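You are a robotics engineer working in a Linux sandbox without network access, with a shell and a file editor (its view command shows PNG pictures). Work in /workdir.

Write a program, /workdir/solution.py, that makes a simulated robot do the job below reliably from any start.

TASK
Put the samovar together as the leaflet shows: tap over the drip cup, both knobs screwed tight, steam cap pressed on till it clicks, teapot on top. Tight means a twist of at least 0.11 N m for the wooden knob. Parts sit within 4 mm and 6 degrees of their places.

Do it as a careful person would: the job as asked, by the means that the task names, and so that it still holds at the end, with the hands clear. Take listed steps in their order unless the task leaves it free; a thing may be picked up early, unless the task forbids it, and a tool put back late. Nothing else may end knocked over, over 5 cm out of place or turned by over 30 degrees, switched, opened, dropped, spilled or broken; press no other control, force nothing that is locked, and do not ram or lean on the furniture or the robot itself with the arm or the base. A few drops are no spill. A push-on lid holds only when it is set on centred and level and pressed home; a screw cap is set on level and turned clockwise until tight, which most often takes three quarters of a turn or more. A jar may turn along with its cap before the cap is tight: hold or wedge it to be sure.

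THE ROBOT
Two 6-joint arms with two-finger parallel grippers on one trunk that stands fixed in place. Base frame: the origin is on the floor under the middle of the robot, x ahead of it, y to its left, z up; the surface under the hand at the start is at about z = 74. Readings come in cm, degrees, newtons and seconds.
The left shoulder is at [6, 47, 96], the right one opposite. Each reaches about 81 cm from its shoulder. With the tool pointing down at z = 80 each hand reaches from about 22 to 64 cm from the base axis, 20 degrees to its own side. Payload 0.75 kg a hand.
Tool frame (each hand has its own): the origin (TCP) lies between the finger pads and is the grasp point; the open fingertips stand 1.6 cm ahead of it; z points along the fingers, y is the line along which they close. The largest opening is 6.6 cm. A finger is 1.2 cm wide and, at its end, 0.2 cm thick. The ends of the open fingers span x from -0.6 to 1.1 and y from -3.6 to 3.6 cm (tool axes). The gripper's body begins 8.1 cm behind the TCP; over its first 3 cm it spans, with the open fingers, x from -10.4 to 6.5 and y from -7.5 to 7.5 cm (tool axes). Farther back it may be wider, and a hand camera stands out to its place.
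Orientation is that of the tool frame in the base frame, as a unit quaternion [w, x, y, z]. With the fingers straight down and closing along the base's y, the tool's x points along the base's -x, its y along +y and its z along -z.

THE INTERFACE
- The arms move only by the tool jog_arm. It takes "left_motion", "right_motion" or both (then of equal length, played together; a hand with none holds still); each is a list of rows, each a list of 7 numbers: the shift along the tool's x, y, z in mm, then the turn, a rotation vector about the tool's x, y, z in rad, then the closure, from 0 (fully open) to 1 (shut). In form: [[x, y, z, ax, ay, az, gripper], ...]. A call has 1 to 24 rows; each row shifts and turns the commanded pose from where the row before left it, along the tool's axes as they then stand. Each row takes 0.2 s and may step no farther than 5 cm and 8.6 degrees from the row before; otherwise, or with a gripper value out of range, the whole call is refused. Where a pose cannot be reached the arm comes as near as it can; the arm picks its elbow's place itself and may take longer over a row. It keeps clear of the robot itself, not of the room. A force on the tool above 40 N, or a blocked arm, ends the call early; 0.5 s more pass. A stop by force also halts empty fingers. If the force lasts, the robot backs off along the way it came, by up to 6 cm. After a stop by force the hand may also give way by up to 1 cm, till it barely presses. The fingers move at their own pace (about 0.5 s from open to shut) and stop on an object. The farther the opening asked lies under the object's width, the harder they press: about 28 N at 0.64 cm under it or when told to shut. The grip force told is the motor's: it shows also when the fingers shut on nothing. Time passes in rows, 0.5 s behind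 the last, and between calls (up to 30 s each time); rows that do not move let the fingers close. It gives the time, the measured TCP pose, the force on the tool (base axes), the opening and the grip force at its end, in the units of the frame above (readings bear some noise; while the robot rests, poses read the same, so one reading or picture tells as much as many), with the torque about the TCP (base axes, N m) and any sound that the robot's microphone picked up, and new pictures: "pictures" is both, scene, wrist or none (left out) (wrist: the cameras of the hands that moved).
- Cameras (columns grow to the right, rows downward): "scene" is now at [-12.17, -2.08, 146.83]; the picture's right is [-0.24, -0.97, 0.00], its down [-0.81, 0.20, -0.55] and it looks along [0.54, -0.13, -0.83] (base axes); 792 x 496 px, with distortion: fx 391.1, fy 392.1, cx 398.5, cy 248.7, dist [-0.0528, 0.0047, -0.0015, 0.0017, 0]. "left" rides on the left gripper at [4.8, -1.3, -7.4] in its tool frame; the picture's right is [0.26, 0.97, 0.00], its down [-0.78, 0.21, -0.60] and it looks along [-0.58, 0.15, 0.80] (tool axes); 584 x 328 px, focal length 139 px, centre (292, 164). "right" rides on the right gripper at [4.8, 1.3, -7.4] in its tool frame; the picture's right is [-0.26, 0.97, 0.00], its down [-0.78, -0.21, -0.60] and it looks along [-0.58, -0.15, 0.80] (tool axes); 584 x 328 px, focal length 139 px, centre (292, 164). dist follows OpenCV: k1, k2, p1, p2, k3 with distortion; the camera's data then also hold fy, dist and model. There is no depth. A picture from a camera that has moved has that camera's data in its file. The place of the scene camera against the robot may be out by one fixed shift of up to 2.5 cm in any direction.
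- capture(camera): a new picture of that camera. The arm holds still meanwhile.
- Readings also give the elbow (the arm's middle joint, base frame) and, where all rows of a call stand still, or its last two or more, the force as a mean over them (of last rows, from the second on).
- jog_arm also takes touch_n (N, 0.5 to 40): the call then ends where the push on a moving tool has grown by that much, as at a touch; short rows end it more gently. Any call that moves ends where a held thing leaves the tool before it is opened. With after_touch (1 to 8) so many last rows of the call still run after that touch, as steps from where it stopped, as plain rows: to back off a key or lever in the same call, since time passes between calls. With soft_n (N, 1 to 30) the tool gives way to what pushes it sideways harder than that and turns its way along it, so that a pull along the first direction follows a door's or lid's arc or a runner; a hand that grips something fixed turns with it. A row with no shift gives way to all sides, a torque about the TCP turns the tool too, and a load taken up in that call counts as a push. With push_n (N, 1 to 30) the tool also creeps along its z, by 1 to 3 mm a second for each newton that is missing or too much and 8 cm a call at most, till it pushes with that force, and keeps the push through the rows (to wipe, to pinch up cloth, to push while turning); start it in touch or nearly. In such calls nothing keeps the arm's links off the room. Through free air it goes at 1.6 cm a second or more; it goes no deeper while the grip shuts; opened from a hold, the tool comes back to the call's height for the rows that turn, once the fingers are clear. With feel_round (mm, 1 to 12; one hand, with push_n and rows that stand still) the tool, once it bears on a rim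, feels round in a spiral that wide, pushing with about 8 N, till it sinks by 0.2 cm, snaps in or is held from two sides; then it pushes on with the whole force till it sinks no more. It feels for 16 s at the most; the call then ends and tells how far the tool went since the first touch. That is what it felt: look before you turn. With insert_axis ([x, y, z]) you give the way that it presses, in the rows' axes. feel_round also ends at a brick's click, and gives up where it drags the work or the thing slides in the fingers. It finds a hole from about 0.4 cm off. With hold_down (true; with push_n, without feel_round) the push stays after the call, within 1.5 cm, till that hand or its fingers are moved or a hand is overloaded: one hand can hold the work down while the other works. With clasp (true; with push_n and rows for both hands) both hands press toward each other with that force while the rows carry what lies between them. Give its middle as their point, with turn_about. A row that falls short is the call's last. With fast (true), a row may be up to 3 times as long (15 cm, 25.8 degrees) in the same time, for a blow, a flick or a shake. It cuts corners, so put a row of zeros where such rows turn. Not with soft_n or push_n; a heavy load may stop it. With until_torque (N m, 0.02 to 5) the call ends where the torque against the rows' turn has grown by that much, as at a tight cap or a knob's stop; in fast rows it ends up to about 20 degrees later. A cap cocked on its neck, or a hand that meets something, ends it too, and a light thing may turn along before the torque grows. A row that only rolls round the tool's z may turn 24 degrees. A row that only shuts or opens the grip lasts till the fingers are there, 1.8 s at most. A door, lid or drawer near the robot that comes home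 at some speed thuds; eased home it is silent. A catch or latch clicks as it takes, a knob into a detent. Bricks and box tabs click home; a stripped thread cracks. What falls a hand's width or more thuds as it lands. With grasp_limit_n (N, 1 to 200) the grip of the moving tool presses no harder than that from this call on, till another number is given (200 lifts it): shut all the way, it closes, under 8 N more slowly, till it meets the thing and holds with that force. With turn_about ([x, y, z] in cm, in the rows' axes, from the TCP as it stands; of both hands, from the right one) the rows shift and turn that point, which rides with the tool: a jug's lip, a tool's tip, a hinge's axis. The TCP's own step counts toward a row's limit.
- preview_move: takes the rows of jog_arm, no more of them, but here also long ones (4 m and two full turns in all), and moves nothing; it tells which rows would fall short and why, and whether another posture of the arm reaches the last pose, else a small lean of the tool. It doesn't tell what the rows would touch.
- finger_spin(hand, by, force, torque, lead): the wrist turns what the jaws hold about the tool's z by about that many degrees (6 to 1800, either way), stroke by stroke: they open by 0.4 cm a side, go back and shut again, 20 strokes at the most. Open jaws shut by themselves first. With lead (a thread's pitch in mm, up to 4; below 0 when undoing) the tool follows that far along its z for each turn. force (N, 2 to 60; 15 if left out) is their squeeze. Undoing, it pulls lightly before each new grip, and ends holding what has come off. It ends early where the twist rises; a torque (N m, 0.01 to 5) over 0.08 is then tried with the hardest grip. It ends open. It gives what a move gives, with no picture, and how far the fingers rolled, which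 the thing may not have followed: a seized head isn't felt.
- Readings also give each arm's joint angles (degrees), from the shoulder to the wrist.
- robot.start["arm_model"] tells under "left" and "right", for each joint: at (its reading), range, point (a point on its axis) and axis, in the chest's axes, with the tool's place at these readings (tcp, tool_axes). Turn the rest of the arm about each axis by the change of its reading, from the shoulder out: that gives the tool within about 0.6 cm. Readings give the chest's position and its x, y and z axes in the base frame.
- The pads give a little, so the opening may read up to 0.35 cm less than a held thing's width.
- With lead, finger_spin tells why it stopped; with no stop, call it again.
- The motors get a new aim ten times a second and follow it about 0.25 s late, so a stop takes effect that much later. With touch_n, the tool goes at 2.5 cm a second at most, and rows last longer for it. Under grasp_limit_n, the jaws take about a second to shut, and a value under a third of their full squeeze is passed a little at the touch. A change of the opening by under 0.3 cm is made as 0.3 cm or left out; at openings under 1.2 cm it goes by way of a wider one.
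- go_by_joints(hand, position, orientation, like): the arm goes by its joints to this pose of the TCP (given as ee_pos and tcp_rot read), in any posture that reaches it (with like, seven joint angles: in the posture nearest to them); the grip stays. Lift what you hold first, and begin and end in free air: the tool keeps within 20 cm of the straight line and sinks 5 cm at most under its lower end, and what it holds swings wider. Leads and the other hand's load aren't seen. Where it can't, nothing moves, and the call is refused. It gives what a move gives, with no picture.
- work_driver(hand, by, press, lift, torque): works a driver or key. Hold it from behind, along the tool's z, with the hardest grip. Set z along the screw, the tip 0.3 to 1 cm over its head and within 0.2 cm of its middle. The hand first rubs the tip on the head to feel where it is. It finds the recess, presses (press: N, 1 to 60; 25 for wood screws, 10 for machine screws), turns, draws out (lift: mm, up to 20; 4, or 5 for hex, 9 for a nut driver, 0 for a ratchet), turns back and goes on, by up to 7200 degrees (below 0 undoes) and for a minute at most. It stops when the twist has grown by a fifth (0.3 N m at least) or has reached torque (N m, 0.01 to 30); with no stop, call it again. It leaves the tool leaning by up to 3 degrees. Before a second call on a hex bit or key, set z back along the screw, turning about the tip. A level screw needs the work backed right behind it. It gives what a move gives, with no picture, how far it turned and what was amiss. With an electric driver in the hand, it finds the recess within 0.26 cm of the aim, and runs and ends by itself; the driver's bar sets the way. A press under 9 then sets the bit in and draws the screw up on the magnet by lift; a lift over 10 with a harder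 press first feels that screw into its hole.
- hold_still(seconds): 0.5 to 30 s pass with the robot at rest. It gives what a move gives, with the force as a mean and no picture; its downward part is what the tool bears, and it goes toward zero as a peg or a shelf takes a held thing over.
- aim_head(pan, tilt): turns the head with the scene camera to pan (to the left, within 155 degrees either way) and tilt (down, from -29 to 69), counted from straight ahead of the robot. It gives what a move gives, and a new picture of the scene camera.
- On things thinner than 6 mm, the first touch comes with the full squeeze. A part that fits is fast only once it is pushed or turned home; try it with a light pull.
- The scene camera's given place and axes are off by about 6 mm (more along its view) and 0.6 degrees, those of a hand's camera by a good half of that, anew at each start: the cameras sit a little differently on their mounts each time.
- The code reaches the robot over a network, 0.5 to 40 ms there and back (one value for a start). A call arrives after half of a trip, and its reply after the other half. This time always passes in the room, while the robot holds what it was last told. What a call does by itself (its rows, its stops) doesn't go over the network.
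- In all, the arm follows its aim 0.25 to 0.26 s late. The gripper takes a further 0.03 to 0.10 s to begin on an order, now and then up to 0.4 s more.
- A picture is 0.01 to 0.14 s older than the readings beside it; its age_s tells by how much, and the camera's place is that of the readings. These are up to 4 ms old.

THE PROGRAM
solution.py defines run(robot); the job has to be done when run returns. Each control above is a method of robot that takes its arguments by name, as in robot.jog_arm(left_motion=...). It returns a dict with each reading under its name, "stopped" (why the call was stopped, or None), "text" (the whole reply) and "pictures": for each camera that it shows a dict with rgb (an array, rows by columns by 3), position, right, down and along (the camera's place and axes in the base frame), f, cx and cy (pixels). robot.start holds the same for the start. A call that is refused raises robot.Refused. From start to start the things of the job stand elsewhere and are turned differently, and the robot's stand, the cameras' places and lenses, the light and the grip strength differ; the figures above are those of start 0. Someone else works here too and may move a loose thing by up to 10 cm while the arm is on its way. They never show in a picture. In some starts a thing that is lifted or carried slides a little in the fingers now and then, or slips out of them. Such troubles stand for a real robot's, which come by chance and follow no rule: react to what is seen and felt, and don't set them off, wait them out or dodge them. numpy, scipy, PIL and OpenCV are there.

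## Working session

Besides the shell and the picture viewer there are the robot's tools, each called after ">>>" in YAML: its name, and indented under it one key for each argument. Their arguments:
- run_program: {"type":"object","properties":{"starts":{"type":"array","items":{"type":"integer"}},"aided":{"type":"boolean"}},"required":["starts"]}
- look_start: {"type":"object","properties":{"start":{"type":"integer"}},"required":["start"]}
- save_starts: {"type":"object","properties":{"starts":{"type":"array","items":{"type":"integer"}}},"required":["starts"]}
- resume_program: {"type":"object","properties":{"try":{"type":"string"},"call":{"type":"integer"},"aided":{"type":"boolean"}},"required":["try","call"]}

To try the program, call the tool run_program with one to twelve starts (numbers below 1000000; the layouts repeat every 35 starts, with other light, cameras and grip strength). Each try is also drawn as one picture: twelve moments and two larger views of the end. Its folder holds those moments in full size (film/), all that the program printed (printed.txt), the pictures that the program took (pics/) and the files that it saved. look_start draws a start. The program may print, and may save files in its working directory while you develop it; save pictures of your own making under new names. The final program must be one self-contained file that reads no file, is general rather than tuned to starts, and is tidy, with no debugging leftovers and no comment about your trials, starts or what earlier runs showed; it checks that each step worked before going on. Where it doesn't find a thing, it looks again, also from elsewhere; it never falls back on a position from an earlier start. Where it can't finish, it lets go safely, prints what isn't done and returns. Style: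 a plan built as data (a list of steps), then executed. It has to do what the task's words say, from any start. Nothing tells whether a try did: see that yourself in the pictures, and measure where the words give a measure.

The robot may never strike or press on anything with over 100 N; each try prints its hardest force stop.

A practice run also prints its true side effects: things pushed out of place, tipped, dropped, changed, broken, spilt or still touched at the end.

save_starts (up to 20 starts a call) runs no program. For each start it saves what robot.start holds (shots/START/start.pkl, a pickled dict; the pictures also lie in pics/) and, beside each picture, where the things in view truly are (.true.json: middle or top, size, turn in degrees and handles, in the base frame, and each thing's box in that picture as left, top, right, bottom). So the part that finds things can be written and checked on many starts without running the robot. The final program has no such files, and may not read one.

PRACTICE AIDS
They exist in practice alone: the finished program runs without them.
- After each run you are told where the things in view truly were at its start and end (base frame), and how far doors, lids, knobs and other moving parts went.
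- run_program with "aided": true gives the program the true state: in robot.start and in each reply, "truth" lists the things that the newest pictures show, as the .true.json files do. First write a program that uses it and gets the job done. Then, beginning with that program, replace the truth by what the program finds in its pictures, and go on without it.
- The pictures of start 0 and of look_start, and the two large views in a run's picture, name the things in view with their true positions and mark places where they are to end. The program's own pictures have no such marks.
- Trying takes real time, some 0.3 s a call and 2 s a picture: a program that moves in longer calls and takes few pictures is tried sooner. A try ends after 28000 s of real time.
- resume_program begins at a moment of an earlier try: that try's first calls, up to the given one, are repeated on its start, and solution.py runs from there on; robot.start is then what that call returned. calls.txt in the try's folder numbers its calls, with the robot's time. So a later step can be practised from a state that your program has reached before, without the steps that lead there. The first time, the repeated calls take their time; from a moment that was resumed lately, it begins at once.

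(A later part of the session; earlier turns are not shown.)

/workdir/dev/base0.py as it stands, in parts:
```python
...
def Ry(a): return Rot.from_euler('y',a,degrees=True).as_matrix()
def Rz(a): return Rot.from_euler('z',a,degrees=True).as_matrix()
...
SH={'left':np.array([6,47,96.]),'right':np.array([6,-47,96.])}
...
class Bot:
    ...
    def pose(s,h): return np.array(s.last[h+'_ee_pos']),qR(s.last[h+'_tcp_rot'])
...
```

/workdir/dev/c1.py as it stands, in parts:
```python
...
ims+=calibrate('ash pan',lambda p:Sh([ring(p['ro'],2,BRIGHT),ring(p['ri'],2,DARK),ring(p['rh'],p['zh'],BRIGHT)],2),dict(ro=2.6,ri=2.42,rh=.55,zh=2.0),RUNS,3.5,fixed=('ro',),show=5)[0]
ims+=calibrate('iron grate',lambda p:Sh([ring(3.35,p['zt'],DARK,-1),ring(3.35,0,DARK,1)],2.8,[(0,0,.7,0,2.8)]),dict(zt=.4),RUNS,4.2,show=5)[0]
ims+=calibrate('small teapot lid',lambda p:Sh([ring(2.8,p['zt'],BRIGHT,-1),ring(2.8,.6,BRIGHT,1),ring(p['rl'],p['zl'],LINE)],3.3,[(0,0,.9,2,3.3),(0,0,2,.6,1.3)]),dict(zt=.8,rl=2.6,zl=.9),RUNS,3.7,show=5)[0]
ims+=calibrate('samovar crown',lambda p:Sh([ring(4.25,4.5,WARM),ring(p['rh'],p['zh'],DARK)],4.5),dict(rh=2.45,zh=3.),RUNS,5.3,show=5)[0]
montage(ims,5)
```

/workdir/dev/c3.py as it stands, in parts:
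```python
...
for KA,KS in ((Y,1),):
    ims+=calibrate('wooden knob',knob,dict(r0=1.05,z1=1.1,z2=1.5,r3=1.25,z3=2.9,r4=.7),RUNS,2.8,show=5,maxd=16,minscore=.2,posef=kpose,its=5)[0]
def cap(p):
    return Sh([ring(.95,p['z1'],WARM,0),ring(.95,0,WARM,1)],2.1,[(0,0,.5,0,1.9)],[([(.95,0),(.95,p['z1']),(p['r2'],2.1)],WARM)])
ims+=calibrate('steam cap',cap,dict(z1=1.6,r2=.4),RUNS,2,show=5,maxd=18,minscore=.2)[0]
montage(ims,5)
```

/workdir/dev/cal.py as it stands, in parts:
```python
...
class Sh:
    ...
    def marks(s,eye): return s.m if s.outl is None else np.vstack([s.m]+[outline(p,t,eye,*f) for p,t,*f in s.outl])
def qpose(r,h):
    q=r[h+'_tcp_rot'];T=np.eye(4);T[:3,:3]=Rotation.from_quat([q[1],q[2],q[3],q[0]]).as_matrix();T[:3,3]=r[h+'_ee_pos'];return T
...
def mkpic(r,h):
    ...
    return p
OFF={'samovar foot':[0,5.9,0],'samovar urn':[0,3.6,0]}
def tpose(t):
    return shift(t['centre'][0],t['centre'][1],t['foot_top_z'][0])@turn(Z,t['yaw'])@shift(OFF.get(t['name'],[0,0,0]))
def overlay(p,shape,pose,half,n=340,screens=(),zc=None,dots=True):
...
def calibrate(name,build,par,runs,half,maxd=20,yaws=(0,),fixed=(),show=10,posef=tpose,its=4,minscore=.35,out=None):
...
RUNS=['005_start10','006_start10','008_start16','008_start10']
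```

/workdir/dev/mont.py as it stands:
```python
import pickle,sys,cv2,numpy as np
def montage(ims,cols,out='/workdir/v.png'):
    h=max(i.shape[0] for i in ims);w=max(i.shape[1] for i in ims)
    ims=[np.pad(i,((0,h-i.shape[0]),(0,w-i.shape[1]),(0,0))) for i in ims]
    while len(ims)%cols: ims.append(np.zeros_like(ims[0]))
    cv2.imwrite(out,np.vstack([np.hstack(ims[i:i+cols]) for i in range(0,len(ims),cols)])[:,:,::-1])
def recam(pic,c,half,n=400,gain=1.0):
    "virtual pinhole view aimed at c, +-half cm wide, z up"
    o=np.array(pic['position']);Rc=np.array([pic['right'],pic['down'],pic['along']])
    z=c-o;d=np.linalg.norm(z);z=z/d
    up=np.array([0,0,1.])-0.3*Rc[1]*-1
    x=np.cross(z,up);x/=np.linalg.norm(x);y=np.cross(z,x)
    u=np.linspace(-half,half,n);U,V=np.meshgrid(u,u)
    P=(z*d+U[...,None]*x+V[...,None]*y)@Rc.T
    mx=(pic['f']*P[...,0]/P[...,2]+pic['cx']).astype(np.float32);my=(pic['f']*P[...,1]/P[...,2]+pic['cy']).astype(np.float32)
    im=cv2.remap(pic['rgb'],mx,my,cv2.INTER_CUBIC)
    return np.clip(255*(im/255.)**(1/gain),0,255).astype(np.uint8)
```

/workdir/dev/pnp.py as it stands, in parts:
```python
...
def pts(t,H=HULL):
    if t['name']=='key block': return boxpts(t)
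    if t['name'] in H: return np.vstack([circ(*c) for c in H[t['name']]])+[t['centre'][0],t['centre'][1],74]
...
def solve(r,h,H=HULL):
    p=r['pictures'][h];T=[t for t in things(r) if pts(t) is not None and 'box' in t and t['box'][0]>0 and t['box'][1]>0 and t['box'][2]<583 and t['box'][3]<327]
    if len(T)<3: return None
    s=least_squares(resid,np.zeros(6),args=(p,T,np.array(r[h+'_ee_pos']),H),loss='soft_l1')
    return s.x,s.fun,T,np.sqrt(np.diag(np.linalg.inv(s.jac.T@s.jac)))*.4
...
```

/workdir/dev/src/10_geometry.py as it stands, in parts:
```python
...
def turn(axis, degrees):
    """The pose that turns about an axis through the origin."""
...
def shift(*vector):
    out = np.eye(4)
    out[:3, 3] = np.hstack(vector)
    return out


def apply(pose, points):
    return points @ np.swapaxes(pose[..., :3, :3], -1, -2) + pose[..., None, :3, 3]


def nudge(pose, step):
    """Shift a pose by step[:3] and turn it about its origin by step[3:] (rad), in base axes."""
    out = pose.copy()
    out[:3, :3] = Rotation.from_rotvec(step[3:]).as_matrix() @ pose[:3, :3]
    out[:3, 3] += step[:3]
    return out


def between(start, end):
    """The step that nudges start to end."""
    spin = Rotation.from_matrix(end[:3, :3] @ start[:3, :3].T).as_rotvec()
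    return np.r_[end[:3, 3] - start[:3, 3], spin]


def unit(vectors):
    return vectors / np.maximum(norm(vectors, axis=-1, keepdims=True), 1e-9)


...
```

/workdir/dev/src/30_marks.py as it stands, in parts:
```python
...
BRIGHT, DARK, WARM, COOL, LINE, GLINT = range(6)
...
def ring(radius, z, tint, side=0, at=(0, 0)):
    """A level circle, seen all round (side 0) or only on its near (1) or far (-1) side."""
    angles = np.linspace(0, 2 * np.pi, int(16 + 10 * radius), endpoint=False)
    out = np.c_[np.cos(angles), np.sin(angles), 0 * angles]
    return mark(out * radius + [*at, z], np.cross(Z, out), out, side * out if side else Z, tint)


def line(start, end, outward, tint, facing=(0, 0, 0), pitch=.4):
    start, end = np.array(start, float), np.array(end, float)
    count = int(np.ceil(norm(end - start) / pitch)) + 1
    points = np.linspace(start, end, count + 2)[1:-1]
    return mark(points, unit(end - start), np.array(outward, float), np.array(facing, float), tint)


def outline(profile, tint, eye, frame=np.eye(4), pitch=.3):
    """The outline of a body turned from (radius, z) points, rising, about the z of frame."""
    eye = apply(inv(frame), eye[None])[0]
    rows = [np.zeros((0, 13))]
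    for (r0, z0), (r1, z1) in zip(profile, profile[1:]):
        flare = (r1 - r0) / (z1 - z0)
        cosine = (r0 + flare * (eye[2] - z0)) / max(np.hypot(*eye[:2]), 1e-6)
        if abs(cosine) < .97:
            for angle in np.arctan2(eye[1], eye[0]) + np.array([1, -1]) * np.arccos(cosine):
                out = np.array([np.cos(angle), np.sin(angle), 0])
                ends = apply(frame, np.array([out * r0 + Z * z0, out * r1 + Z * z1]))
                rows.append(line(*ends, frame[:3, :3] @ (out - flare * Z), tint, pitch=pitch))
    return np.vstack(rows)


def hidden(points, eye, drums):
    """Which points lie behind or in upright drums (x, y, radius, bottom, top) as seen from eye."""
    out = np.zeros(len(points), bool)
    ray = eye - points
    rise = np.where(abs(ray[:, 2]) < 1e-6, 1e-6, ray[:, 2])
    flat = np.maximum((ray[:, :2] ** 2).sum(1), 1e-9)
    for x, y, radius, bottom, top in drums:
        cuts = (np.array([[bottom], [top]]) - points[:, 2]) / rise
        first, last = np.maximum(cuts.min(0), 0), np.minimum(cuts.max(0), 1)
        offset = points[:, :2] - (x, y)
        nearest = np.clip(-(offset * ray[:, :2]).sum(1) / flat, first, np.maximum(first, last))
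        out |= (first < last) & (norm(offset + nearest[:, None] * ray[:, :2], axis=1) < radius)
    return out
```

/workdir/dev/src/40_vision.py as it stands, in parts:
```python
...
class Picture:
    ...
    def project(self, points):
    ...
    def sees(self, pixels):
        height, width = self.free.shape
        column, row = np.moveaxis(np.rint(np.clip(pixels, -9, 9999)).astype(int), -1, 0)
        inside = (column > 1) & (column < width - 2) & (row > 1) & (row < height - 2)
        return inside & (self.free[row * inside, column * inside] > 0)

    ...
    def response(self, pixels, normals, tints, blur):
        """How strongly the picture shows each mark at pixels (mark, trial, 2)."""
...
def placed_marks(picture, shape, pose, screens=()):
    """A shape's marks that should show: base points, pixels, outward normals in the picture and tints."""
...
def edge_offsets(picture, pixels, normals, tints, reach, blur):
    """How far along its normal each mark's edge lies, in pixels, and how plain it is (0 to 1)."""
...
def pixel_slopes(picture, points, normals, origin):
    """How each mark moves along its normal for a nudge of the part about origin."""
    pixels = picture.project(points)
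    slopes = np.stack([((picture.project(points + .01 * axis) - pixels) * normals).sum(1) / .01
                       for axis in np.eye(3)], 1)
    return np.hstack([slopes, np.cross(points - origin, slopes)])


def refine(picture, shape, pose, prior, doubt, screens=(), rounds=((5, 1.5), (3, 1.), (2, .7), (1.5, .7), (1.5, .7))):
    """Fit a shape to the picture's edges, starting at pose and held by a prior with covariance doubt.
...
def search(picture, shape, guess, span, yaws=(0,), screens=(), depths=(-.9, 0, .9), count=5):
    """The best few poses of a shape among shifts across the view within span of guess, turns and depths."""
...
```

View /workdir/v.png

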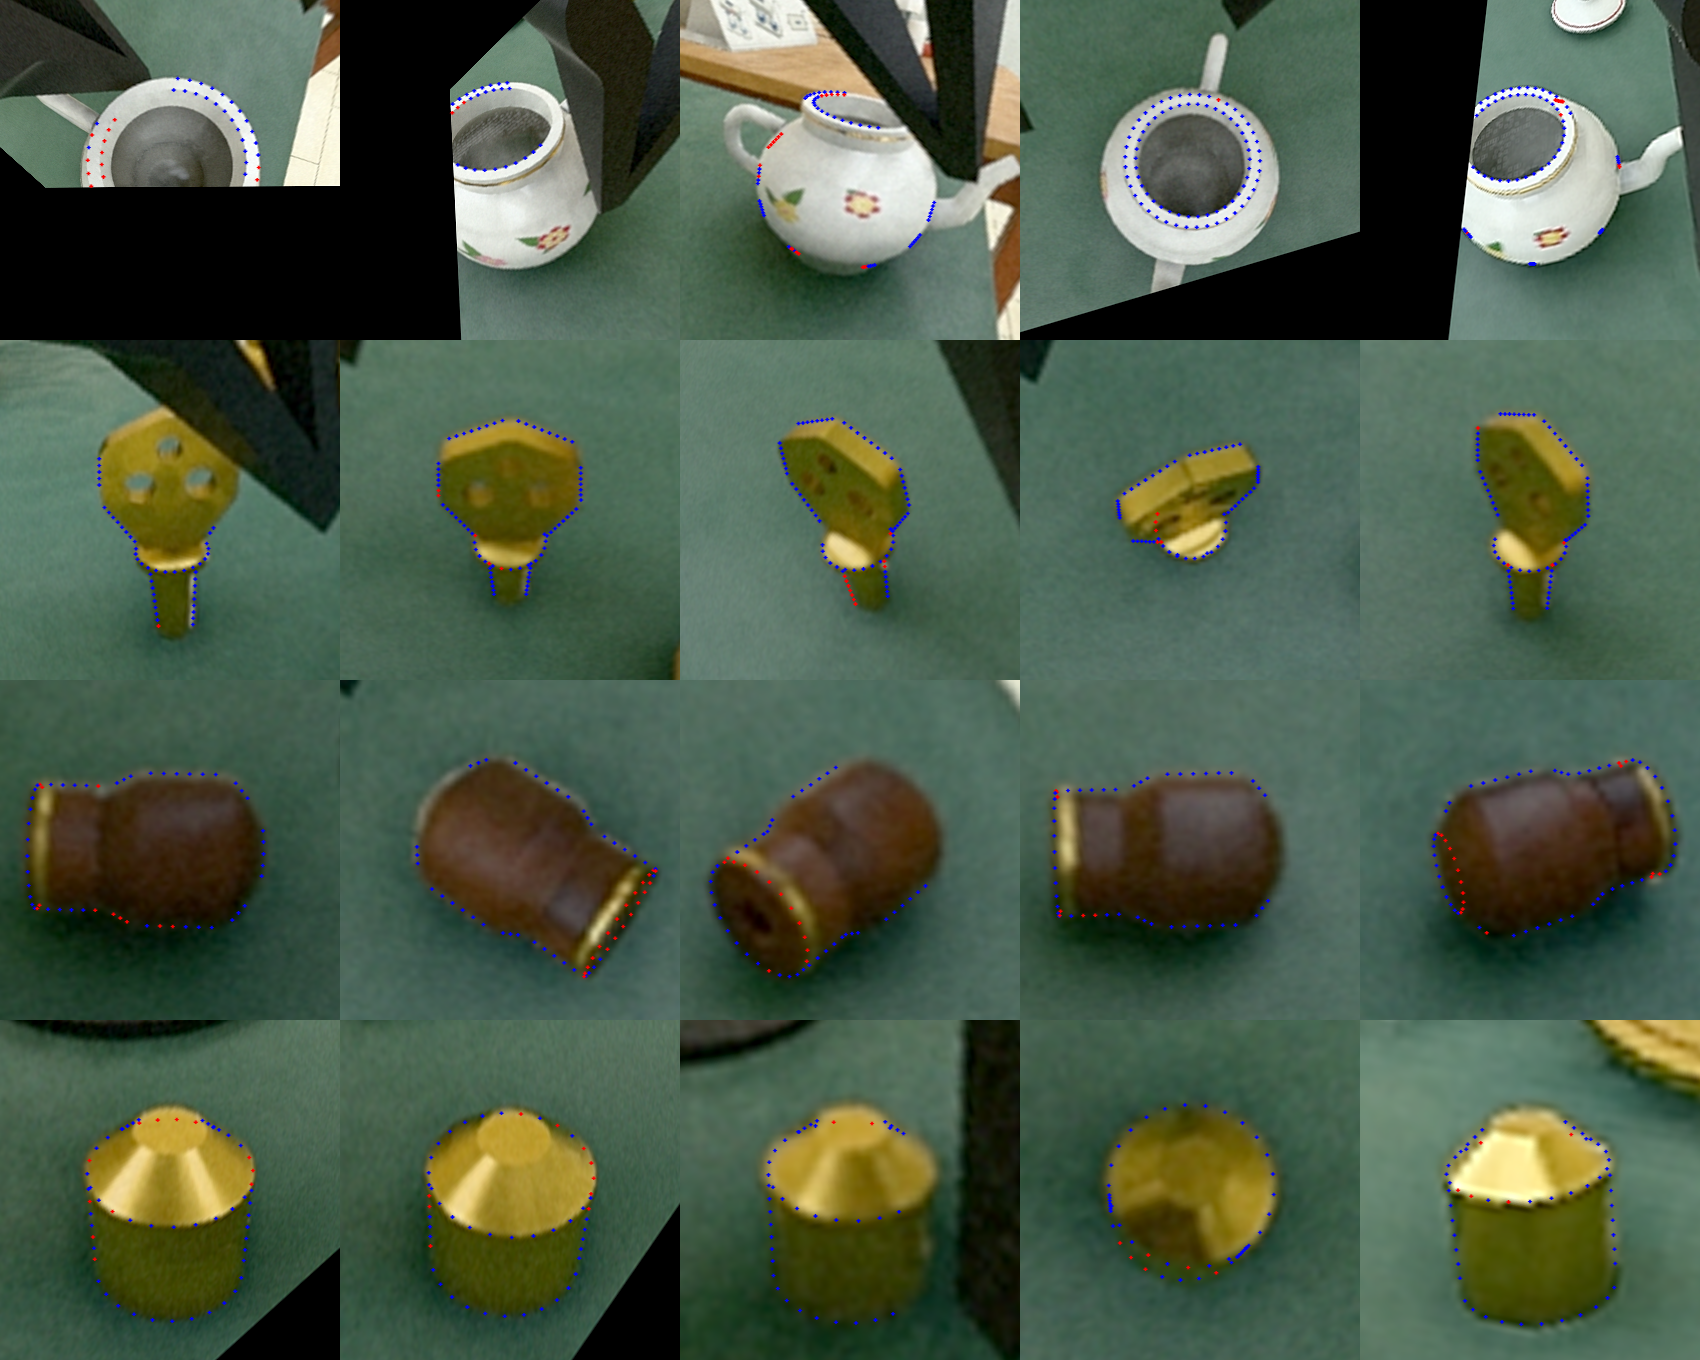

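```bash
cd /workdir/dev; python3 - <<'E'
s=open('src/30_marks.py').read()
i=s.index('def outline(');j=s.index('def hidden(')
s=s[:i]+'''def outline(profile, tint, eye, frame=np.eye(4), ends=True):
    """The outline of a body turned from (radius, z) points, rising, about the z of frame."""
    eye = apply(inv(frame), eye[None])[0]
    rows, faces = [np.zeros((0, 13))], [(0, -1)]
    for (r0, z0), (r1, z1) in zip(profile, profile[1:]):
        flare = (r1 - r0) / (z1 - z0)
        faces.append((1, -flare))
        cosine = (r0 + flare * (eye[2] - z0)) / max(np.hypot(*eye[:2]), 1e-6)
        if abs(cosine) < .97:
            for angle in np.arctan2(eye[1], eye[0]) + np.array([1, -1]) * np.arccos(cosine):
                out = np.array([np.cos(angle), np.sin(angle), 0])
                rows.append(line(out * r0 + Z * z0, out * r1 + Z * z1, out - flare * Z, tint, pitch=.2 + r0 / 12))
    faces.append((0, 1))
    for (radius, z), below, above in list(zip(profile, faces, faces[1:]))[slice(None) if ends else slice(1, -1)]:
        if below[0] * above[1] > below[1] * above[0]:
            edge = ring(radius, z, tint)
            normals = [unit(edge[:, 6:9] * out + Z * up) for out, up in (below, above)]
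            shown = [((eye - edge[:, :3]) * normal).sum(1) > 0 for normal in normals]
            edge[:, 6:9], edge[:, 9:12] = normals[0] + normals[1], 0
            rows.append(edge[shown[0] != shown[1]])
    rows = np.vstack(rows)
    rows[:, :12] = (rows[:, :12].reshape(-1, 3) @ frame[:3, :3].T).reshape(-1, 12)
    rows[:, :3] += frame[:3, 3]
    return rows


def rod(start, end, radius, tint, eye):
    """The two flanks of a round rod."""
    start, end = np.array(start, float), np.array(end, float)
    side = unit(np.cross(end - start, eye - start))
    return np.vstack([line(start + radius * out, end + radius * out, out, tint) for out in (side, -side)])


'''+s[j:]
open('src/30_marks.py','w').write(s)
E
cat > c4.py <<'E'
from cal import *
ims=[]
class F(Sh):
    def __init__(s,f,h,op): s.marks=f;s.height=h;s.opaque=s.screen=op
RU=RUNS+['007_start10']
def pot(p):
    prof=[(2.6,.3),(p['r1'],1.2),(p['r2'],2.4),(4.4,3.7),(p['r4'],5),(p['r5'],6.1),(2.7,7.)]
    return F(lambda e:np.vstack([ring(p['ro'],7.9,BRIGHT,-1),ring(p['ri'],7.9,DARK),ring(p['rg'],p['zg'],LINE,1),outline(prof,BRIGHT,e,ends=False),
      rod([4.6,0,p['s0']],[6.2,0,p['s1']],p['sr'],BRIGHT,e),rod([7.,0,p['s2']],[7.8,0,p['s3']],p['sq'],BRIGHT,e),rod([-4.2,0,p['h0']],[-6,0,p['h1']],p['hr'],BRIGHT,e)]),7.9,[(0,0,2.2,1,7.7),(0,0,4.,2,5.2)])
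a=calibrate('small teapot',pot,dict(r1=3.3,r2=4.1,r4=4.3,r5=3.55,ro=2.7,ri=2.26,rg=2.75,zg=7.1,s0=3.2,s1=4.2,sr=.65,s2=6.,s3=6.8,sq=.45,h0=6.4,h1=6.4,hr=.4),RU,9,show=8,maxd=24,minscore=.3,posef=lambda t:tpose(t)@shift(-.6,0,0),its=6)
ims+=a[0][2:7]
def foot(p):
    m=[ring(p['ro'],6.2,WARM,-1),ring(p['ri'],6.2,DARK)]
    for k in range(4):
        R=turn(Z,90*k)[:3,:3];m.append(line(R@[-6,6,p['zp']],R@[6,6,p['zp']],R@Y,WARM))
    m+=[line([s*p['wt'],-7,p['zt']],[s*p['wt'],-13,p['zt']],s*X,WARM) for s in (1,-1)]
    m+=[ring(p['rc'],p['zc'],WARM,at=(0,-p['yc']))]
    return Sh(m,6.2,[(0,0,3.4,1.8,6.1),(0,0,4.1,1.8,5.5)])
a=calibrate('samovar foot',foot,dict(ro=4.2,ri=3.6,rc=2.6,zc=2.6,yc=15.2,zp=1.7,wt=2.05,zt=1.3),RU,9,show=4,maxd=34,minscore=.4)
W=[v for v in a[1] if v[1].sees(v[1].project(apply(v[3],np.array([[0,-15.,2]]))))[0]]
W.sort(key=lambda v:norm(v[1].pose[:3,3]-apply(v[3],np.array([[0,-15.,2]]))[0]))
par=dict(ro=4.2,ri=3.6,rc=2.6,zc=2.6,yc=15.2,zp=1.7,wt=2.05,zt=1.3)
for v in W[:3]:
    s=foot(par);s.m[:,1]+=15;s.opaque=[];ims.append(overlay(v[1],s,v[3]@shift(0,-15,0),4.5,zc=2))
def lid(p):
    m=[ring(8.1,.9,WARM),ring(7.56,1,LINE),ring(3.97,1,LINE),ring(2.55,3.4,DARK),ring(p['rn'],p['zn'],DARK,at=(0,-p['yn']))]
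    return F(lambda e:np.vstack(m+[outline([(p['rs'],1.),(p['rs'],p['zs'])],COOL,e,shift(s*p['xs'],0,0)) for s in(1,-1)]),3.4,[(0,0,2.3,1.2,3.3)])
a=calibrate('ring lid',lid,dict(rn=.3,zn=1.6,yn=5.6,rs=.3,zs=1.7,xs=6.2),RU,9,show=4,maxd=26)
for v in a[1][1:3]:
    s=lid(dict(rn=.3,zn=1.6,yn=5.6,rs=.3,zs=1.7,xs=6.2));ims.append(overlay(v[1],Sh([s.marks(np.array([0,0,20.]))+np.r_[0,5.6,[0]*11]],2),v[3]@shift(0,-5.6,0),1.5,zc=1.4))
montage(ims,5)
E
time python3 c4.py | grep -v scores | cut -c1-400
```

```text
  r1=3.08(0.27), r2=4.02(0.02), r4=4.29(0.01), r5=3.69(0.02), ro=2.65(0.01), ri=2.24(0.01), rg=2.63(0.01), zg=7.18(0.03), s0=3.74(0.10), s1=4.96(0.13), sr=0.65(0.01), s2=7.24(0.16), s3=7.70(0.19), sq=0.36(0.03), h0=6.12(0.06), h1=6.39(0.06), hr=0.38(0.01)
 0.77 0.77 0.66 0.63 0.74 0.72 0.7  0.74]
  ro=4.27(0.01), ri=3.58(0.01), rc=2.66(0.02), zc=3.02(0.04), yc=15.15(0.03), zp=1.68(0.01), wt=2.04(0.01), zt=1.32(0.02)
  rn=0.37(0.01), zn=1.75(0.02), yn=5.61(0.02), rs=0.29(0.01), zs=1.67(0.02), xs=6.19(0.01)
real	0m13.724s
user	0m13.145s
sys	0m0.764s
```

View /workdir/v.png

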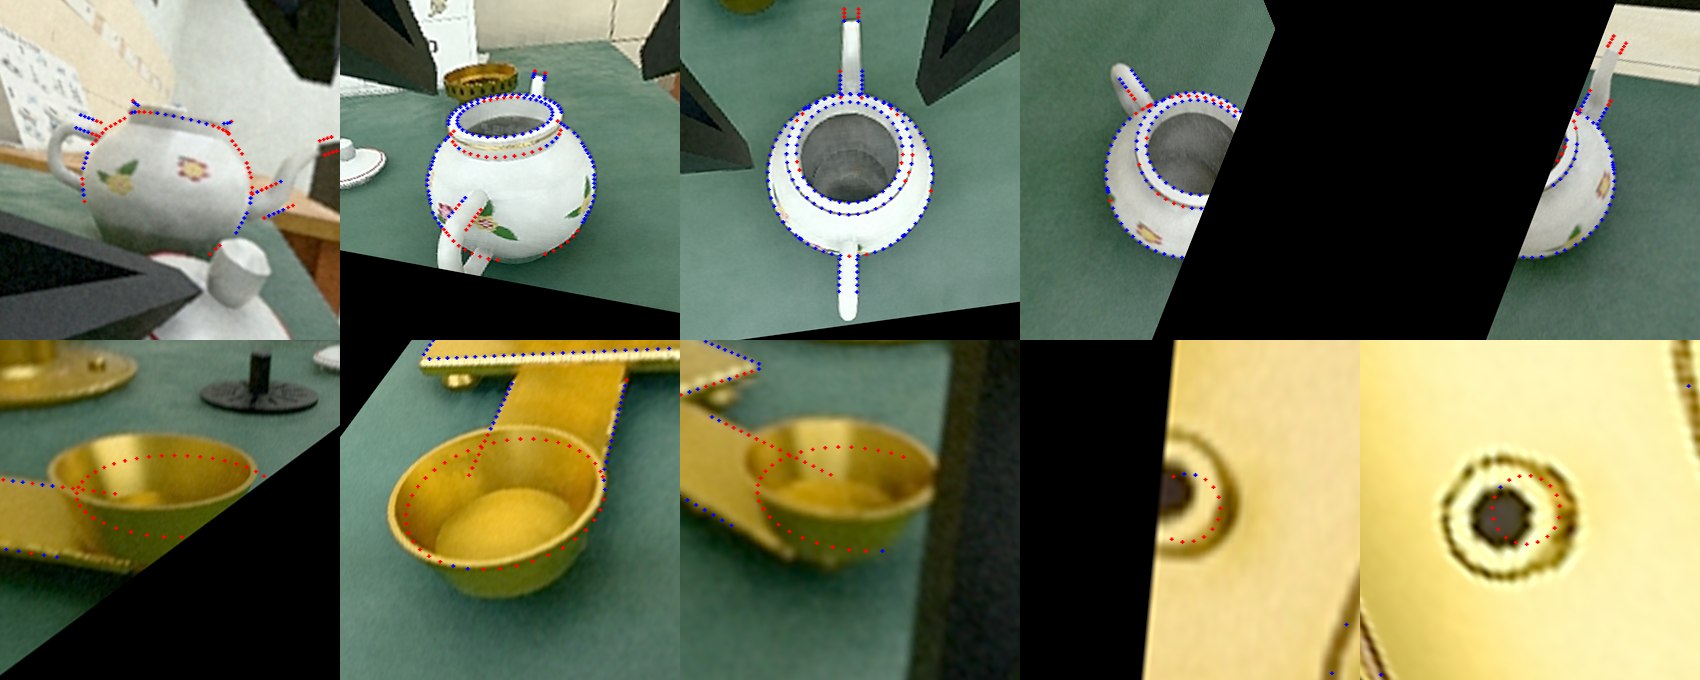

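```bash
cd /workdir/dev; cat > c5.py <<'E'
from cal import *
class F(Sh):
    def __init__(s,f,h,op): s.marks=f;s.height=h;s.opaque=s.screen=op
RU=RUNS+['007_start10']
def lid(p):
    m=[ring(8.1,.9,WARM),ring(7.56,1,LINE),ring(3.97,1,LINE),ring(2.55,3.4,DARK),ring(p['rn'],p['zn'],DARK,at=(p['xn'],-p['yn']))]
    return F(lambda e:np.vstack(m+[outline([(p['rs'],1.),(p['rs'],p['zs'])],COOL,e,shift(s*p['xs'],0,0)) for s in(1,-1)]),3.4,[(0,0,2.3,1.2,3.3)])
a=calibrate('ring lid',lid,dict(rn=.25,zn=1.9,yn=5.6,xn=0,rs=.3,zs=1.7,xs=6.2),RU,9,show=4,maxd=26)
def pot(p):
    prof=[(2.6,.3),(3.1,1.2),(4.02,2.4),(4.4,3.7),(4.29,5),(3.69,6.1),(2.7,7.)]
    return F(lambda e:np.vstack([ring(2.65,7.9,BRIGHT,-1),ring(2.24,7.9,DARK),outline(prof,BRIGHT,e,ends=False),
      rod([4.7,0,p['s0']],[5.9,0,p['s1']],p['sr'],BRIGHT,e),rod([6.3,0,p['s2']],[7.2,0,p['s3']],p['sq'],BRIGHT,e),rod([-4.2,0,p['h0']],[-5.8,0,p['h1']],p['hr'],BRIGHT,e),rod([-p['hx'],0,4.2],[-p['hy'],0,5.4],p['hr'],BRIGHT,e)]),7.9,[(0,0,2.2,1,7.7),(0,0,4.,2,5.2)])
a=calibrate('small teapot',pot,dict(s0=3.2,s1=3.8,sr=.65,s2=4.7,s3=6.4,sq=.45,h0=6.1,h1=6.3,hr=.4,hx=6.6,hy=6.8),RU,9,show=8,maxd=28,minscore=.5,posef=lambda t:tpose(t)@shift(-.5,0,0),its=6)
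E
python3 c5.py | grep = | cut -c1-400
cat > src/50_parts.py <<'E'
# ---------------------------------------------------------------- parts
# A part's origin is the middle of its underside. The tap, the drip cup and the steam nipple lie toward -y.

STUDS = [(6.2, 0), (-6.2, 0)]
NIPPLE = (0, -5.6)
SOCKET = (0, -12.25)


class Shape:
    """What a part looks like (marks, opaque drums) and what room it takes (solid drums, with a bore)."""

    def __init__(self, height, edges, solid, opaque=(), outlines=lambda eye: [], screen=None):
        self.height = height
        self.edges = edges
        self.outlines = outlines
        self.opaque = opaque
        self.solid = np.array([(*drum, -9)[:6] for drum in solid], float)
        self.screen = screen or [(x, y, radius + .1, low, high) for x, y, radius, low, high, _ in self.solid]
        self.radius = (np.hypot(*self.solid[:, :2].T) + self.solid[:, 2]).max()

    def marks(self, eye):
        return np.vstack(self.edges + self.outlines(eye))


def plate_edges():
    sides = [turn(Z, angle)[:3, :3] for angle in (0, 90, 180, 270)]
    return ([line(side @ [-6, 6, 1.68], side @ [6, 6, 1.68], side @ Y, WARM) for side in sides[:2] + sides[3:]]
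            + [line([s * 2.4, -6, 1.68], [s * 6, -6, 1.68], -Y, WARM) for s in (1, -1)]
            + [line([s * 2.04, -7, 1.32], [s * 2.04, -12.5, 1.32], s * X, WARM) for s in (1, -1)])


def key_outline(eye):
    bow = [(.8, 3.05), (1.6, 4.33), (1.46, 5.64), (0, 6.3)]
    rows = [outline([(.45, 0), (.6, 2.4), (.9, 2.45), (.9, 2.75)], WARM, eye)]
    for side, face, ((x0, z0), (x1, z1)) in itertools.product((1, -1), (Y, -Y), zip(bow, bow[1:])):
        start, end = np.array([side * x0, 0, z0]) + .27 * face, np.array([side * x1, 0, z1]) + .27 * face
        rim = unit(np.array([side * (z1 - z0), 0, x0 - x1]))
        if (eye - start) @ rim * ((eye - start) @ face) < 0:
            rows.append(line(start, end, rim + face, WARM, pitch=.25))
    return rows


def teapot_outline(eye):
    body = [(2.6, .3), (3.1, 1.2), (4.02, 2.4), (4.4, 3.7), (4.29, 5), (3.69, 6.1), (2.7, 7.)]
    rods = [((4.7, 3.2), (5.9, 3.8), .65), ((6.3, 4.7), (7.2, 6.4), .45), ((-4.2, 6.1), (-5.8, 6.3), .38),
            ((-6.6, 4.2), (-6.8, 5.4), .38)]
    return [outline(body, BRIGHT, eye, ends=False)] + [rod([x0, 0, z0], [x1, 0, z1], radius, BRIGHT, eye)
                                                        for (x0, z0), (x1, z1), radius in rods]


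FOOT = Shape(
    6.2, plate_edges() + [ring(4.25, 6.2, WARM, -1), ring(4.2, 6.2, BRIGHT, 1), ring(3.6, 6.2, DARK),
                          ring(2.66, 3.02, WARM, at=(0, -15.15))],
    [(0, 0, 4.25, 3.8, 6.2, 3.55), (0, 0, 4.25, 1.7, 3.8, 2.8), (0, 0, 6.3, 0, 1.7), (0, -8, 2.4, .8, 1.4),
     (0, -11.5, 2.4, .8, 1.4), (0, -15.15, 2.7, 0, 3.1)] + [(x, y, 2.2, 0, 1.7) for x in (-4.4, 4.4) for y in (-4.4, 4.4)],
    opaque=[(0, 0, 3.4, 1.8, 6.1), (0, 0, 4.1, 1.8, 5.5), (0, -15.15, 2.3, 1.5, 2.8)])
PAN = Shape(
    2., [ring(2.6, 2, BRIGHT), ring(2.39, 2, DARK), ring(.53, 2, BRIGHT)],
    [(0, 0, 2.6, 0, 2, 2.35), (0, 0, 2.6, 0, .25), (0, 0, .55, 0, 2)], screen=[(0, 0, 2.7, 0, 2)])
GRATE = Shape(
    2.8, [ring(3.35, .3, DARK, -1), ring(3.35, 0, DARK, 1)],
    [(0, 0, 3.35, 0, .35), (0, 0, .6, 0, 2.8)], opaque=[(0, 0, .7, 0, 2.8)])
URN = Shape(
    17.8, [ring(8.05, 12.96, WARM, -1), ring(7.45, 12.96, DARK), ring(2.47, 17.8, BRIGHT), ring(2.1, 17.8, DARK),
           ring(1.16, 6.5, WARM, at=SOCKET), ring(.67, 6.5, DARK, at=SOCKET)],
    [(0, 0, 8.4, 4, 13), (0, 0, 6.8, 1.5, 4), (0, 0, 3.4, 0, 1.5), (0, 0, 2.4, 13, 17.8, 2.1), (0, -9.5, 1.2, 4, 5.6),
     (*SOCKET, 1.15, 3.5, 6.5), (0, -14.4, 1, 2, 5.5)]
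    + [(s * x, y, 1.3, 7.5, top) for s in (1, -1) for x, top in ((9.4, 9.5), (11.3, 11.4)) for y in (-2.2, 0, 2.2)],
    opaque=[(0, 0, 2.05, 3, 17.7), (0, 0, 7.3, 2, 12.8), (0, 0, 8., 5, 11.5)],
    outlines=lambda eye: [rod([s * 11.63, -2.2, 10.47], [s * 11.63, 2.2, 10.47], .87, WARM, eye) for s in (1, -1)])
KEY = Shape(
    6.3, [], [(0, 0, .6, 0, 2.4), (0, 0, .9, 2.4, 2.8)] + [(x, 0, .35, 3 + abs(x), 6.3 - abs(x) / 2) for x in np.arange(-1.25, 1.3, .5)],
    opaque=[(0, 0, .8, 2.5, 2.7)], outlines=key_outline, screen=[(0, 0, .9, 0, 3), (0, 0, 1.6, 3, 6.3)])
LID = Shape(
    3.4, [ring(8.1, .9, WARM), ring(7.56, 1, LINE), ring(3.97, 1, LINE), ring(2.55, 3.4, DARK), ring(.25, 1.9, DARK, at=NIPPLE)],
    [(0, 0, 8.1, 0, 1, 2.55), (0, 0, 2.95, 1, 3.4, 2.55), (*NIPPLE, .5, 1, 1.9)] + [(*at, .3, 1, 1.7) for at in STUDS],
    opaque=[(0, 0, 2.45, 1, 3.3), (0, 0, 2.9, 1.1, 2.9)],
    outlines=lambda eye: [outline([(.29, 1.), (.29, 1.67)], COOL, eye, shift(at, 0)) for at in STUDS])
KNOB = Shape(
    3.6, [], [(0, 0, 1.05, 0, 1.3), (0, 0, 1.25, 1.3, 3.6)], opaque=[(0, 0, .95, .05, 1.6), (0, 0, 1.18, 1.65, 3.05)],
    outlines=lambda eye: [outline([(1.03, 0), (1.02, 1.15), (1.25, 1.6), (1.26, 3.05), (.68, 3.6)], WARM, eye)])
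CAP = Shape(
    2.1, [ring(.95, 1.59, BRIGHT, 1)], [(0, 0, .95, 0, 2.1)],
    outlines=lambda eye: [outline([(.92, 0), (.95, 1.59), (.43, 2.1)], WARM, eye)])
CROWN = Shape(
    4.5, [ring(4.25, 4.5, WARM), ring(2.57, 3.19, DARK)],
    [(0, 0, 4.25, 3.2, 4.5, 4.05), (0, 0, 4.25, 2.8, 3.2, 2.55), (0, 0, 2.9, 0, 2.8, 2.55)],
    screen=[(0, 0, 4.35, 2.8, 4.5), (0, 0, 3, 0, 2.8)])
TEAPOT = Shape(
    7.9, [ring(2.65, 7.9, BRIGHT, -1), ring(2.24, 7.9, DARK)],
    [(0, 0, 4.4, 2, 5.4), (0, 0, 3.4, 0, 2), (0, 0, 3.7, 5.4, 6.3), (0, 0, 2.7, 6.3, 7.9, 2.24), (5.3, 0, 1, 2.5, 4.5),
     (7, 0, 1.2, 4, 7.4), (-4.6, 0, .9, 2.4, 6.7), (-6.2, 0, 1, 2.8, 6.7)],
    opaque=[(0, 0, 2.15, 1, 7.7), (0, 0, 4., 2.5, 5.2)], outlines=teapot_outline)
TEAPOT_LID = Shape(
    3.3, [ring(2.8, .7, BRIGHT, -1), ring(2.8, .6, BRIGHT, 1), ring(2.59, .87, LINE, 1)],
    [(0, 0, 2.1, 0, .6), (0, 0, 2.8, .6, 1), (0, 0, 1.8, 1, 1.5), (0, 0, .78, 1.5, 3.3)], opaque=[(0, 0, .8, 1.5, 3.3)])
BLOCK = Shape(
    2.2, [line(side @ [-a, b, 2.2], side @ [a, b, 2.2], side @ Y, WARM, -side @ Y)
          for side, a, b in [(turn(Z, angle)[:3, :3], *((3, 2), (2, 3))[angle // 90 % 2]) for angle in (0, 90, 180, 270)]],
    [(x, 0, 2.5, 0, 2.2) for x in (-1.3, 1.3)])
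E
cat >> cal.py <<'E'
exec(open('/workdir/dev/src/50_parts.py').read())
SHP={'samovar foot':FOOT,'ash pan':PAN,'iron grate':GRATE,'samovar urn':URN,'tap key':KEY,'ring lid':LID,'wooden knob':KNOB,'steam cap':CAP,'samovar crown':CROWN,'small teapot':TEAPOT,'small teapot lid':TEAPOT_LID,'key block':BLOCK}
OFF.update({'samovar urn':[0,3.5,0],'small teapot':[-.5,0,0]})
def tpose(t):
    if t['tilt']>45: return shift(t['centre'])@turn(Z,t['yaw'])@turn(Y,t['tilt'])@shift(0,0,-t['size'][2]/2)
    return shift(t['centre'][0],t['centre'][1],t['foot_top_z'][0])@turn(Z,t['yaw'])@shift(OFF.get(t['name'],[0,0,0]))
def campose(r,h):
    "true camera pose from all known things"
    p=mkpic(r,h);T=[(SHP[t['name']],tpose(t)) for t in r['truth'] if t['name'] in SHP];tcp=np.array(r[h+'_ee_pos']);P0=p.pose.copy()
    def marks():
        L=[placed_marks(p,s,g) for s,g in T];return [np.concatenate(x) for x in zip(*L)]
    P,px,nr,ti=marks()
    if len(P)<100: return None
    k=len(P)//250+1;g=np.arange(-24,25,1.5);S=np.stack(np.meshgrid(g,g),-1).reshape(-1,2);best=[]
    for roll in (-4,-2,0,2,4):
        p.pose=nudge(P0,np.r_[0,0,0,Z*np.radians(roll)]);px=p.project(P[::k])
        rot=Rotation.from_rotvec(np.c_[S,S[:,0]*0]/170).as_matrix()
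        pxs=p.project(np.einsum('sij,nj->nsi',rot,P[::k]-P0[:3,3])+P0[:3,3])
        m=np.tanh(p.response(pxs,nr[::k],ti[::k],2.)/20).mean(0);i=m.argmax()
        Q=p.pose.copy();Q[:3,:3]=rot[i].T@Q[:3,:3];best.append((m[i],Q))
    p.pose=max(best,key=lambda b:b[0])[1]
    for reach,blur in ((7,2.),(5,1.5),(4,1.5),(3,1.),(2,.7),(1.5,.7),(1.5,.7)):
        P,px,nr,ti=marks();off,pl=edge_offsets(p,px,nr,ti,reach,blur);J=-pixel_slopes(p,P,nr,p.pose[:3,3]);e=off*.4
        for _ in range(5):
            w=pl/(1+(e/(.3*reach))**2)**2;H=J.T*w@J+np.diag([1,1,1,300,300,300]);d=np.linalg.solve(H,J.T*w@off);e=off-J@d
        p.pose=nudge(p.pose,d)
    T0=qpose(r,h);Tt=p.pose@inv(P0)@T0
    return between(T0,Tt),(pl*np.exp(-(e/.8)**2)).mean(),len(P),np.sqrt(np.diag(inv(H))),p
E
cat > a3.py <<'E'
from cal import *
D=[]
for run in ('007_start10','007_start45','008_start16'):
    for tag,r,cmd in pickle.load(open(f'../runs/{run}/log.pkl','rb')):
        for h in r['pictures']:
            if h=='scene' or not (tag.startswith('cal') or '008' in run): continue
            x=campose(r,h)
            if x is None: continue
            q=np.delete(np.array(r[h+'_joint angles']),2)*([-1,1,1,-1,1,-1] if h=='left' else 1)
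            D.append((run,h,q,qpose(r,h),x[0],x[1],x[2],x[3]))
pickle.dump(D,open('err.pkl','wb'))
print(np.array([d[5] for d in D]))
for d in [d for d in D if d[5]>.5][:14]: print(d[2].round().astype(int),d[4][:3],np.degrees(d[4][3:]),'%.2f'%d[5],d[6])
E
time python3 a3.py
```

```text
  rn=0.27(0.01), zn=1.84(0.02), yn=5.79(0.01), xn=-0.01(0.02), rs=0.29(0.01), zs=1.67(0.02), xs=6.19(0.01)
  s0=3.87(0.11), s1=4.79(0.12), sr=0.65(0.01), s2=6.67(0.14), s3=7.75(0.16), sq=0.39(0.01), h0=6.01(0.06), h1=6.30(0.06), hr=0.39(0.01), hx=6.65(0.05), hy=6.75(0.04)
[0.47 0.78 0.39 0.62 0.58 0.53 0.6  0.48 0.67 0.58 0.56 0.57 0.72 0.77 0.73 0.63 0.67 0.47 0.59 0.73 0.59 0.72 0.57 0.69 0.61 0.51 0.55 0.57 0.59 0.53 0.62
 0.6  0.42 0.6  0.6  0.5  0.64 0.58 0.59 0.53 0.55 0.62 0.57 0.54 0.59 0.54 0.51 0.54 0.57 0.66 0.66 0.54 0.61 0.55 0.54 0.5  0.63 0.88 0.61 0.6  0.85 0.61
 0.8  0.55 0.6  0.54 0.51 0.5  0.54 0.64 0.6  0.5  0.79 0.56 0.62 0.61 0.54 0.63 0.51 0.72 0.61 0.59 0.58 0.75 0.76 0.76 0.66 0.7  0.49 0.61 0.73 0.61 0.73
 0.59 0.72 0.57 0.54 0.56 0.57 0.59 0.54 0.63 0.62 0.59 0.63 0.62 0.58 0.68 0.68 0.65 0.64 0.64 0.67 0.68 0.65 0.65 0.63 0.62 0.64 0.71 0.71 0.77 0.64 0.71
 0.64 0.65 0.6  0.73 0.88 0.72 0.7  0.77 0.72 0.81 0.67 0.69 0.61 0.62 0.61 0.66 0.73 0.69 0.69 0.61 0.62 0.59 0.51 0.7  0.69 0.57 0.47 0.55 0.73 0.59 0.56
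 0.57 0.86 0.83 0.61 0.58 0.67 0.57 0.44 0.46 0.71 0.61 0.57 0.51 0.93 0.93 0.82 0.62 0.79 0.83 0.71 0.59 0.74 0.52 0.41 0.51 0.57 0.52 0.36 0.41 0.34 0.49
 0.39 0.53 0.35 0.67 0.66 0.7  0.54 0.57 0.52 0.67 0.55 0.59 0.59 0.54 0.69 0.49 0.49]
[ 45  28  69 -24  69  61] [-0.03  0.18 -0.57] [ 2.63 -1.37 -0.7 ] 0.78 404
[ 58  16  77  -6  75 121] [-0.57  0.51 -0.63] [ 2.54 -0.28 -1.21] 0.62 946
[ 49  38  48  11  78 -32] [-0.26  1.1  -0.36] [ 2.07 -1.15 -2.09] 0.58 737
[ 59  -5 117 -21  58  63] [-0.12  0.66 -0.55] [ 2.45 -0.28 -0.9 ] 0.53 767
[46 30 51  0 84 50] [-0.07  0.59 -0.55] [ 2.07 -0.99 -1.41] 0.60 1027
[ 52  23  68  24  68 -49] [-0.27  1.17 -0.2 ] [ 2.19 -0.48 -2.39] 0.67 550
[ 56  30  64  16  60 -75] [-0.7   1.05 -0.8 ] [ 3.5  -0.86 -2.38] 0.58 555
[ 39   2  93  -2  88 -46] [ 0.1   0.72 -0.85] [ 2.09 -1.61 -1.46] 0.56 1285
[ 35 -12 128  15  47 -52] [ 0.22  0.81 -0.39] [ 1.84 -1.64 -2.29] 0.57 1103
[28 18 72 -5 74 18] [ 0.45  0.19 -0.47] [ 1.95 -1.38 -1.35] 0.72 545
[50 40 54 -4 65 10] [ 0.15  0.76 -0.34] [ 2.45 -0.66 -1.55] 0.77 568
[ 20   2  97  -3  71 -10] [ 0.56  0.38 -0.55] [ 1.3  -1.88 -1.34] 0.73 338
[60 25 80 -2 71 19] [-0.25  0.76 -0.81] [ 2.29 -1.02 -1.65] 0.63 888
[ 14  19  75  10  72 -32] [ 0.31  0.31 -0.56] [ 1.46 -2.28 -1.95] 0.67 640
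real	0m48.598s
user	0m48.435s
sys	0m2.367s
```

```bash
cd /workdir/dev; sed -i 's/^NIPPLE = (0, -5.6)/NIPPLE = (0, -5.8)/; s/ring(.25, 1.9, DARK, at=NIPPLE)/ring(.27, 1.84, DARK, at=NIPPLE)/; s/\[((4.7, 3.2), (5.9, 3.8), .65), ((6.3, 4.7), (7.2, 6.4), .45), ((-4.2, 6.1), (-5.8, 6.3), .38)/[((4.7, 3.6), (5.9, 4.4), .65), ((6.5, 5.6), (7.2, 7.2), .42), ((-4.2, 6.), (-5.8, 6.3), .38)/' src/50_parts.py
cat > a4.py <<'E'
import pickle,numpy as np
exec(open('base0.py').read())
D=pickle.load(open('err.pkl','rb'))
def axes(h,q):
    R1=Rz(q[0]);R2=R1@Ry(q[1]);e=SH[h]+R2@[5.955,0,30];R3=R2@Ry(q[2]);w=e+R3@[0,0,30];R4=R3@Rz(q[3]);R5=R4@Ry(q[4]);R6=R5@Rz(q[5]);t=w+R6@[0,0,19.97]
    A=np.array([R1[:,2],R1[:,1],R1[:,1],R3[:,2],R4[:,1],R5[:,2]]);O=np.array([SH[h],SH[h],e,w,w,w])
    J=np.vstack([np.cross(A,t-O).T,A.T])
    ms=[(.8,SH[h]+R2@[2,0,20],2),(.9,e+R3@[0,0,17],4),(.9,w+R6@[0,0,8],6)]
    tau=np.array([sum(m*9.81*np.cross(c-O[j],[0,0,-1])@A[j]/100 for m,c,k in ms if j<k+(k==4)*0) for j in range(6)])
    return J,tau,R6,t,(R2[:,2],R3[:,2])
def cols(h,q,kind):
    J,tau,R,t,L=axes(h,q);C=[]
    if 'o' in kind: C+=list(J.T*np.pi/180)
    if 't' in kind: C+=[np.r_[R[:,i],0,0,0] for i in range(3)]+[np.r_[0,0,0,R[:,i]]*np.pi/180 for i in range(3)]
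    if 'g' in kind: C+=[J[:,j]*tau[j]*np.pi/180 for j in (1,2,4)]
    if 'b' in kind: C+=[np.r_[np.eye(3)[i],0,0,0] for i in range(3)]+[np.r_[np.cross(np.eye(3)[i],t-SH[h]),np.eye(3)[i]]*np.pi/180 for i in range(2)]
    if 'l' in kind: C+=[np.r_[l,0,0,0] for l in L]
    if 's' in kind: C+=[J[:,j]*(q[j]-[0,20,80,0,70,0][j])/100*np.pi/180 for j in range(6)]
    if 'h' in kind: C+=[J[:,j]*f(np.radians(q[j]))*np.pi/180 for j in range(6) for f in (np.sin,np.cos)]
    return np.array(C).T
for run in ('007_start10','007_start45','008_start16'):
  for h in ('right','left'):
    d=[x for x in D if x[0]==run and x[1]==h and x[5]>.5 and x[7][:3].max()<.08]
    S=np.r_[1,1,1,[57.3/2]*3]
    print(run,h,len(d))
    for kind in ('t','ot','otg','otgbl','otgs','otgh'):
        A=np.vstack([cols(h,x[2],kind)*S[:,None] for x in d]);y=np.concatenate([x[4]*S for x in d]);w=np.ones(len(y))
        for _ in range(5):
            p=np.linalg.solve(A.T*w@A+np.eye(A.shape[1])*.003,A.T*w@y);e=y-A@p;w=1/(1+(e/.3)**2)
        e=e.reshape(-1,6);print('  ',kind.ljust(6),np.median(abs(e),0)*1.48*[1,1,1,2,2,2],p if kind=='otg' else '')
E
python3 a4.py
```

```text
007_start10 right 11
   t      [0.37 0.16 0.09 0.27 1.42 0.27] 
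   ot     [0.05 0.08 0.15 0.09 0.15 0.09] 
   otg    [0.04 0.09 0.12 0.13 0.18 0.07] [ 0.59 -0.86  1.05  0.79 -2.23  1.   -0.07 -0.13  0.76  0.66 -0.38  1.    0.06 -0.1  -0.51]
   otgbl  [0.04 0.03 0.08 0.07 0.18 0.06] 
   otgs   [0.09 0.1  0.13 0.1  0.17 0.13] 
   otgh   [0.07 0.08 0.12 0.11 0.23 0.09] 
007_start10 left 14
   t      [0.22 0.24 0.1  0.24 0.44 0.22] 
   ot     [0.17 0.11 0.12 0.09 0.24 0.15] 
   otg    [0.18 0.12 0.1  0.07 0.26 0.15] [ 0.19 -0.07 -0.47  0.06  1.1   1.16  0.23 -0.05  0.29 -0.04 -0.02  1.16 -0.    0.07  0.4 ]
   otgbl  [0.08 0.07 0.05 0.07 0.18 0.12] 
   otgs   [0.13 0.1  0.1  0.09 0.23 0.24] 
   otgh   [0.14 0.1  0.11 0.08 0.22 0.23] 
007_start45 right 14
   t      [0.35 0.19 0.11 0.19 1.73 0.38] 
   ot     [0.14 0.1  0.18 0.15 0.25 0.09] 
   otg    [0.13 0.13 0.13 0.12 0.23 0.1 ] [ 0.53 -1.03  1.1   0.88 -2.31  1.3   0.32  0.05  0.03  0.48 -0.47  1.3   0.05 -0.05 -0.83]
   otgbl  [0.08 0.04 0.09 0.13 0.24 0.09] 
   otgs   [0.11 0.08 0.14 0.17 0.23 0.13] 
   otgh   [0.1  0.06 0.13 0.2  0.27 0.09] 
007_start45 left 22
   t      [0.22 0.24 0.09 0.22 0.27 0.21] 
   ot     [0.08 0.08 0.11 0.16 0.14 0.13] 
   otg    [0.08 0.08 0.09 0.18 0.14 0.13] [ 0.23  0.27 -0.57  0.13  1.11  1.08 -0.08 -0.11  0.09 -0.09  0.56  1.08 -0.02  0.1  -0.  ]
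   otgbl  [0.06 0.06 0.07 0.12 0.11 0.13] 
   otgs   [0.07 0.07 0.09 0.17 0.15 0.21] 
   otgh   [0.07 0.07 0.09 0.16 0.16 0.2 ] 
008_start16 right 25
   t      [0.29 0.44 0.22 1.03 1.53 0.91] 
   ot     [0.15 0.07 0.08 0.44 0.23 0.28] 
   otg    [0.16 0.08 0.09 0.48 0.27 0.3 ] [-1.18 -1.15  0.81  2.67 -0.46  0.44 -0.28  0.2   0.43 -0.47 -0.18  0.44  0.01  0.05  0.51]
   otgbl  [0.12 0.11 0.09 0.28 0.29 0.26] 
   otgs   [0.14 0.1  0.08 0.5  0.25 0.28] 
   otgh   [0.13 0.12 0.09 0.47 0.23 0.29] 
008_start16 left 11
   t      [0.13 0.1  0.13 0.22 0.22 0.42] 
   ot     [0.08 0.08 0.11 0.17 0.29 0.14] 
   otg    [0.09 0.11 0.08 0.1  0.26 0.15] [-0.43 -0.89  0.86  0.74 -0.76 -0.16  0.52  0.08 -0.6  -0.53 -0.12 -0.16  0.05 -0.11  0.51]
   otgbl  [0.02 0.04 0.05 0.12 0.18 0.14] 
   otgs   [0.08 0.07 0.06 0.16 0.23 0.14] 
   otgh   [0.09 0.08 0.06 0.11 0.19 0.11] 
```

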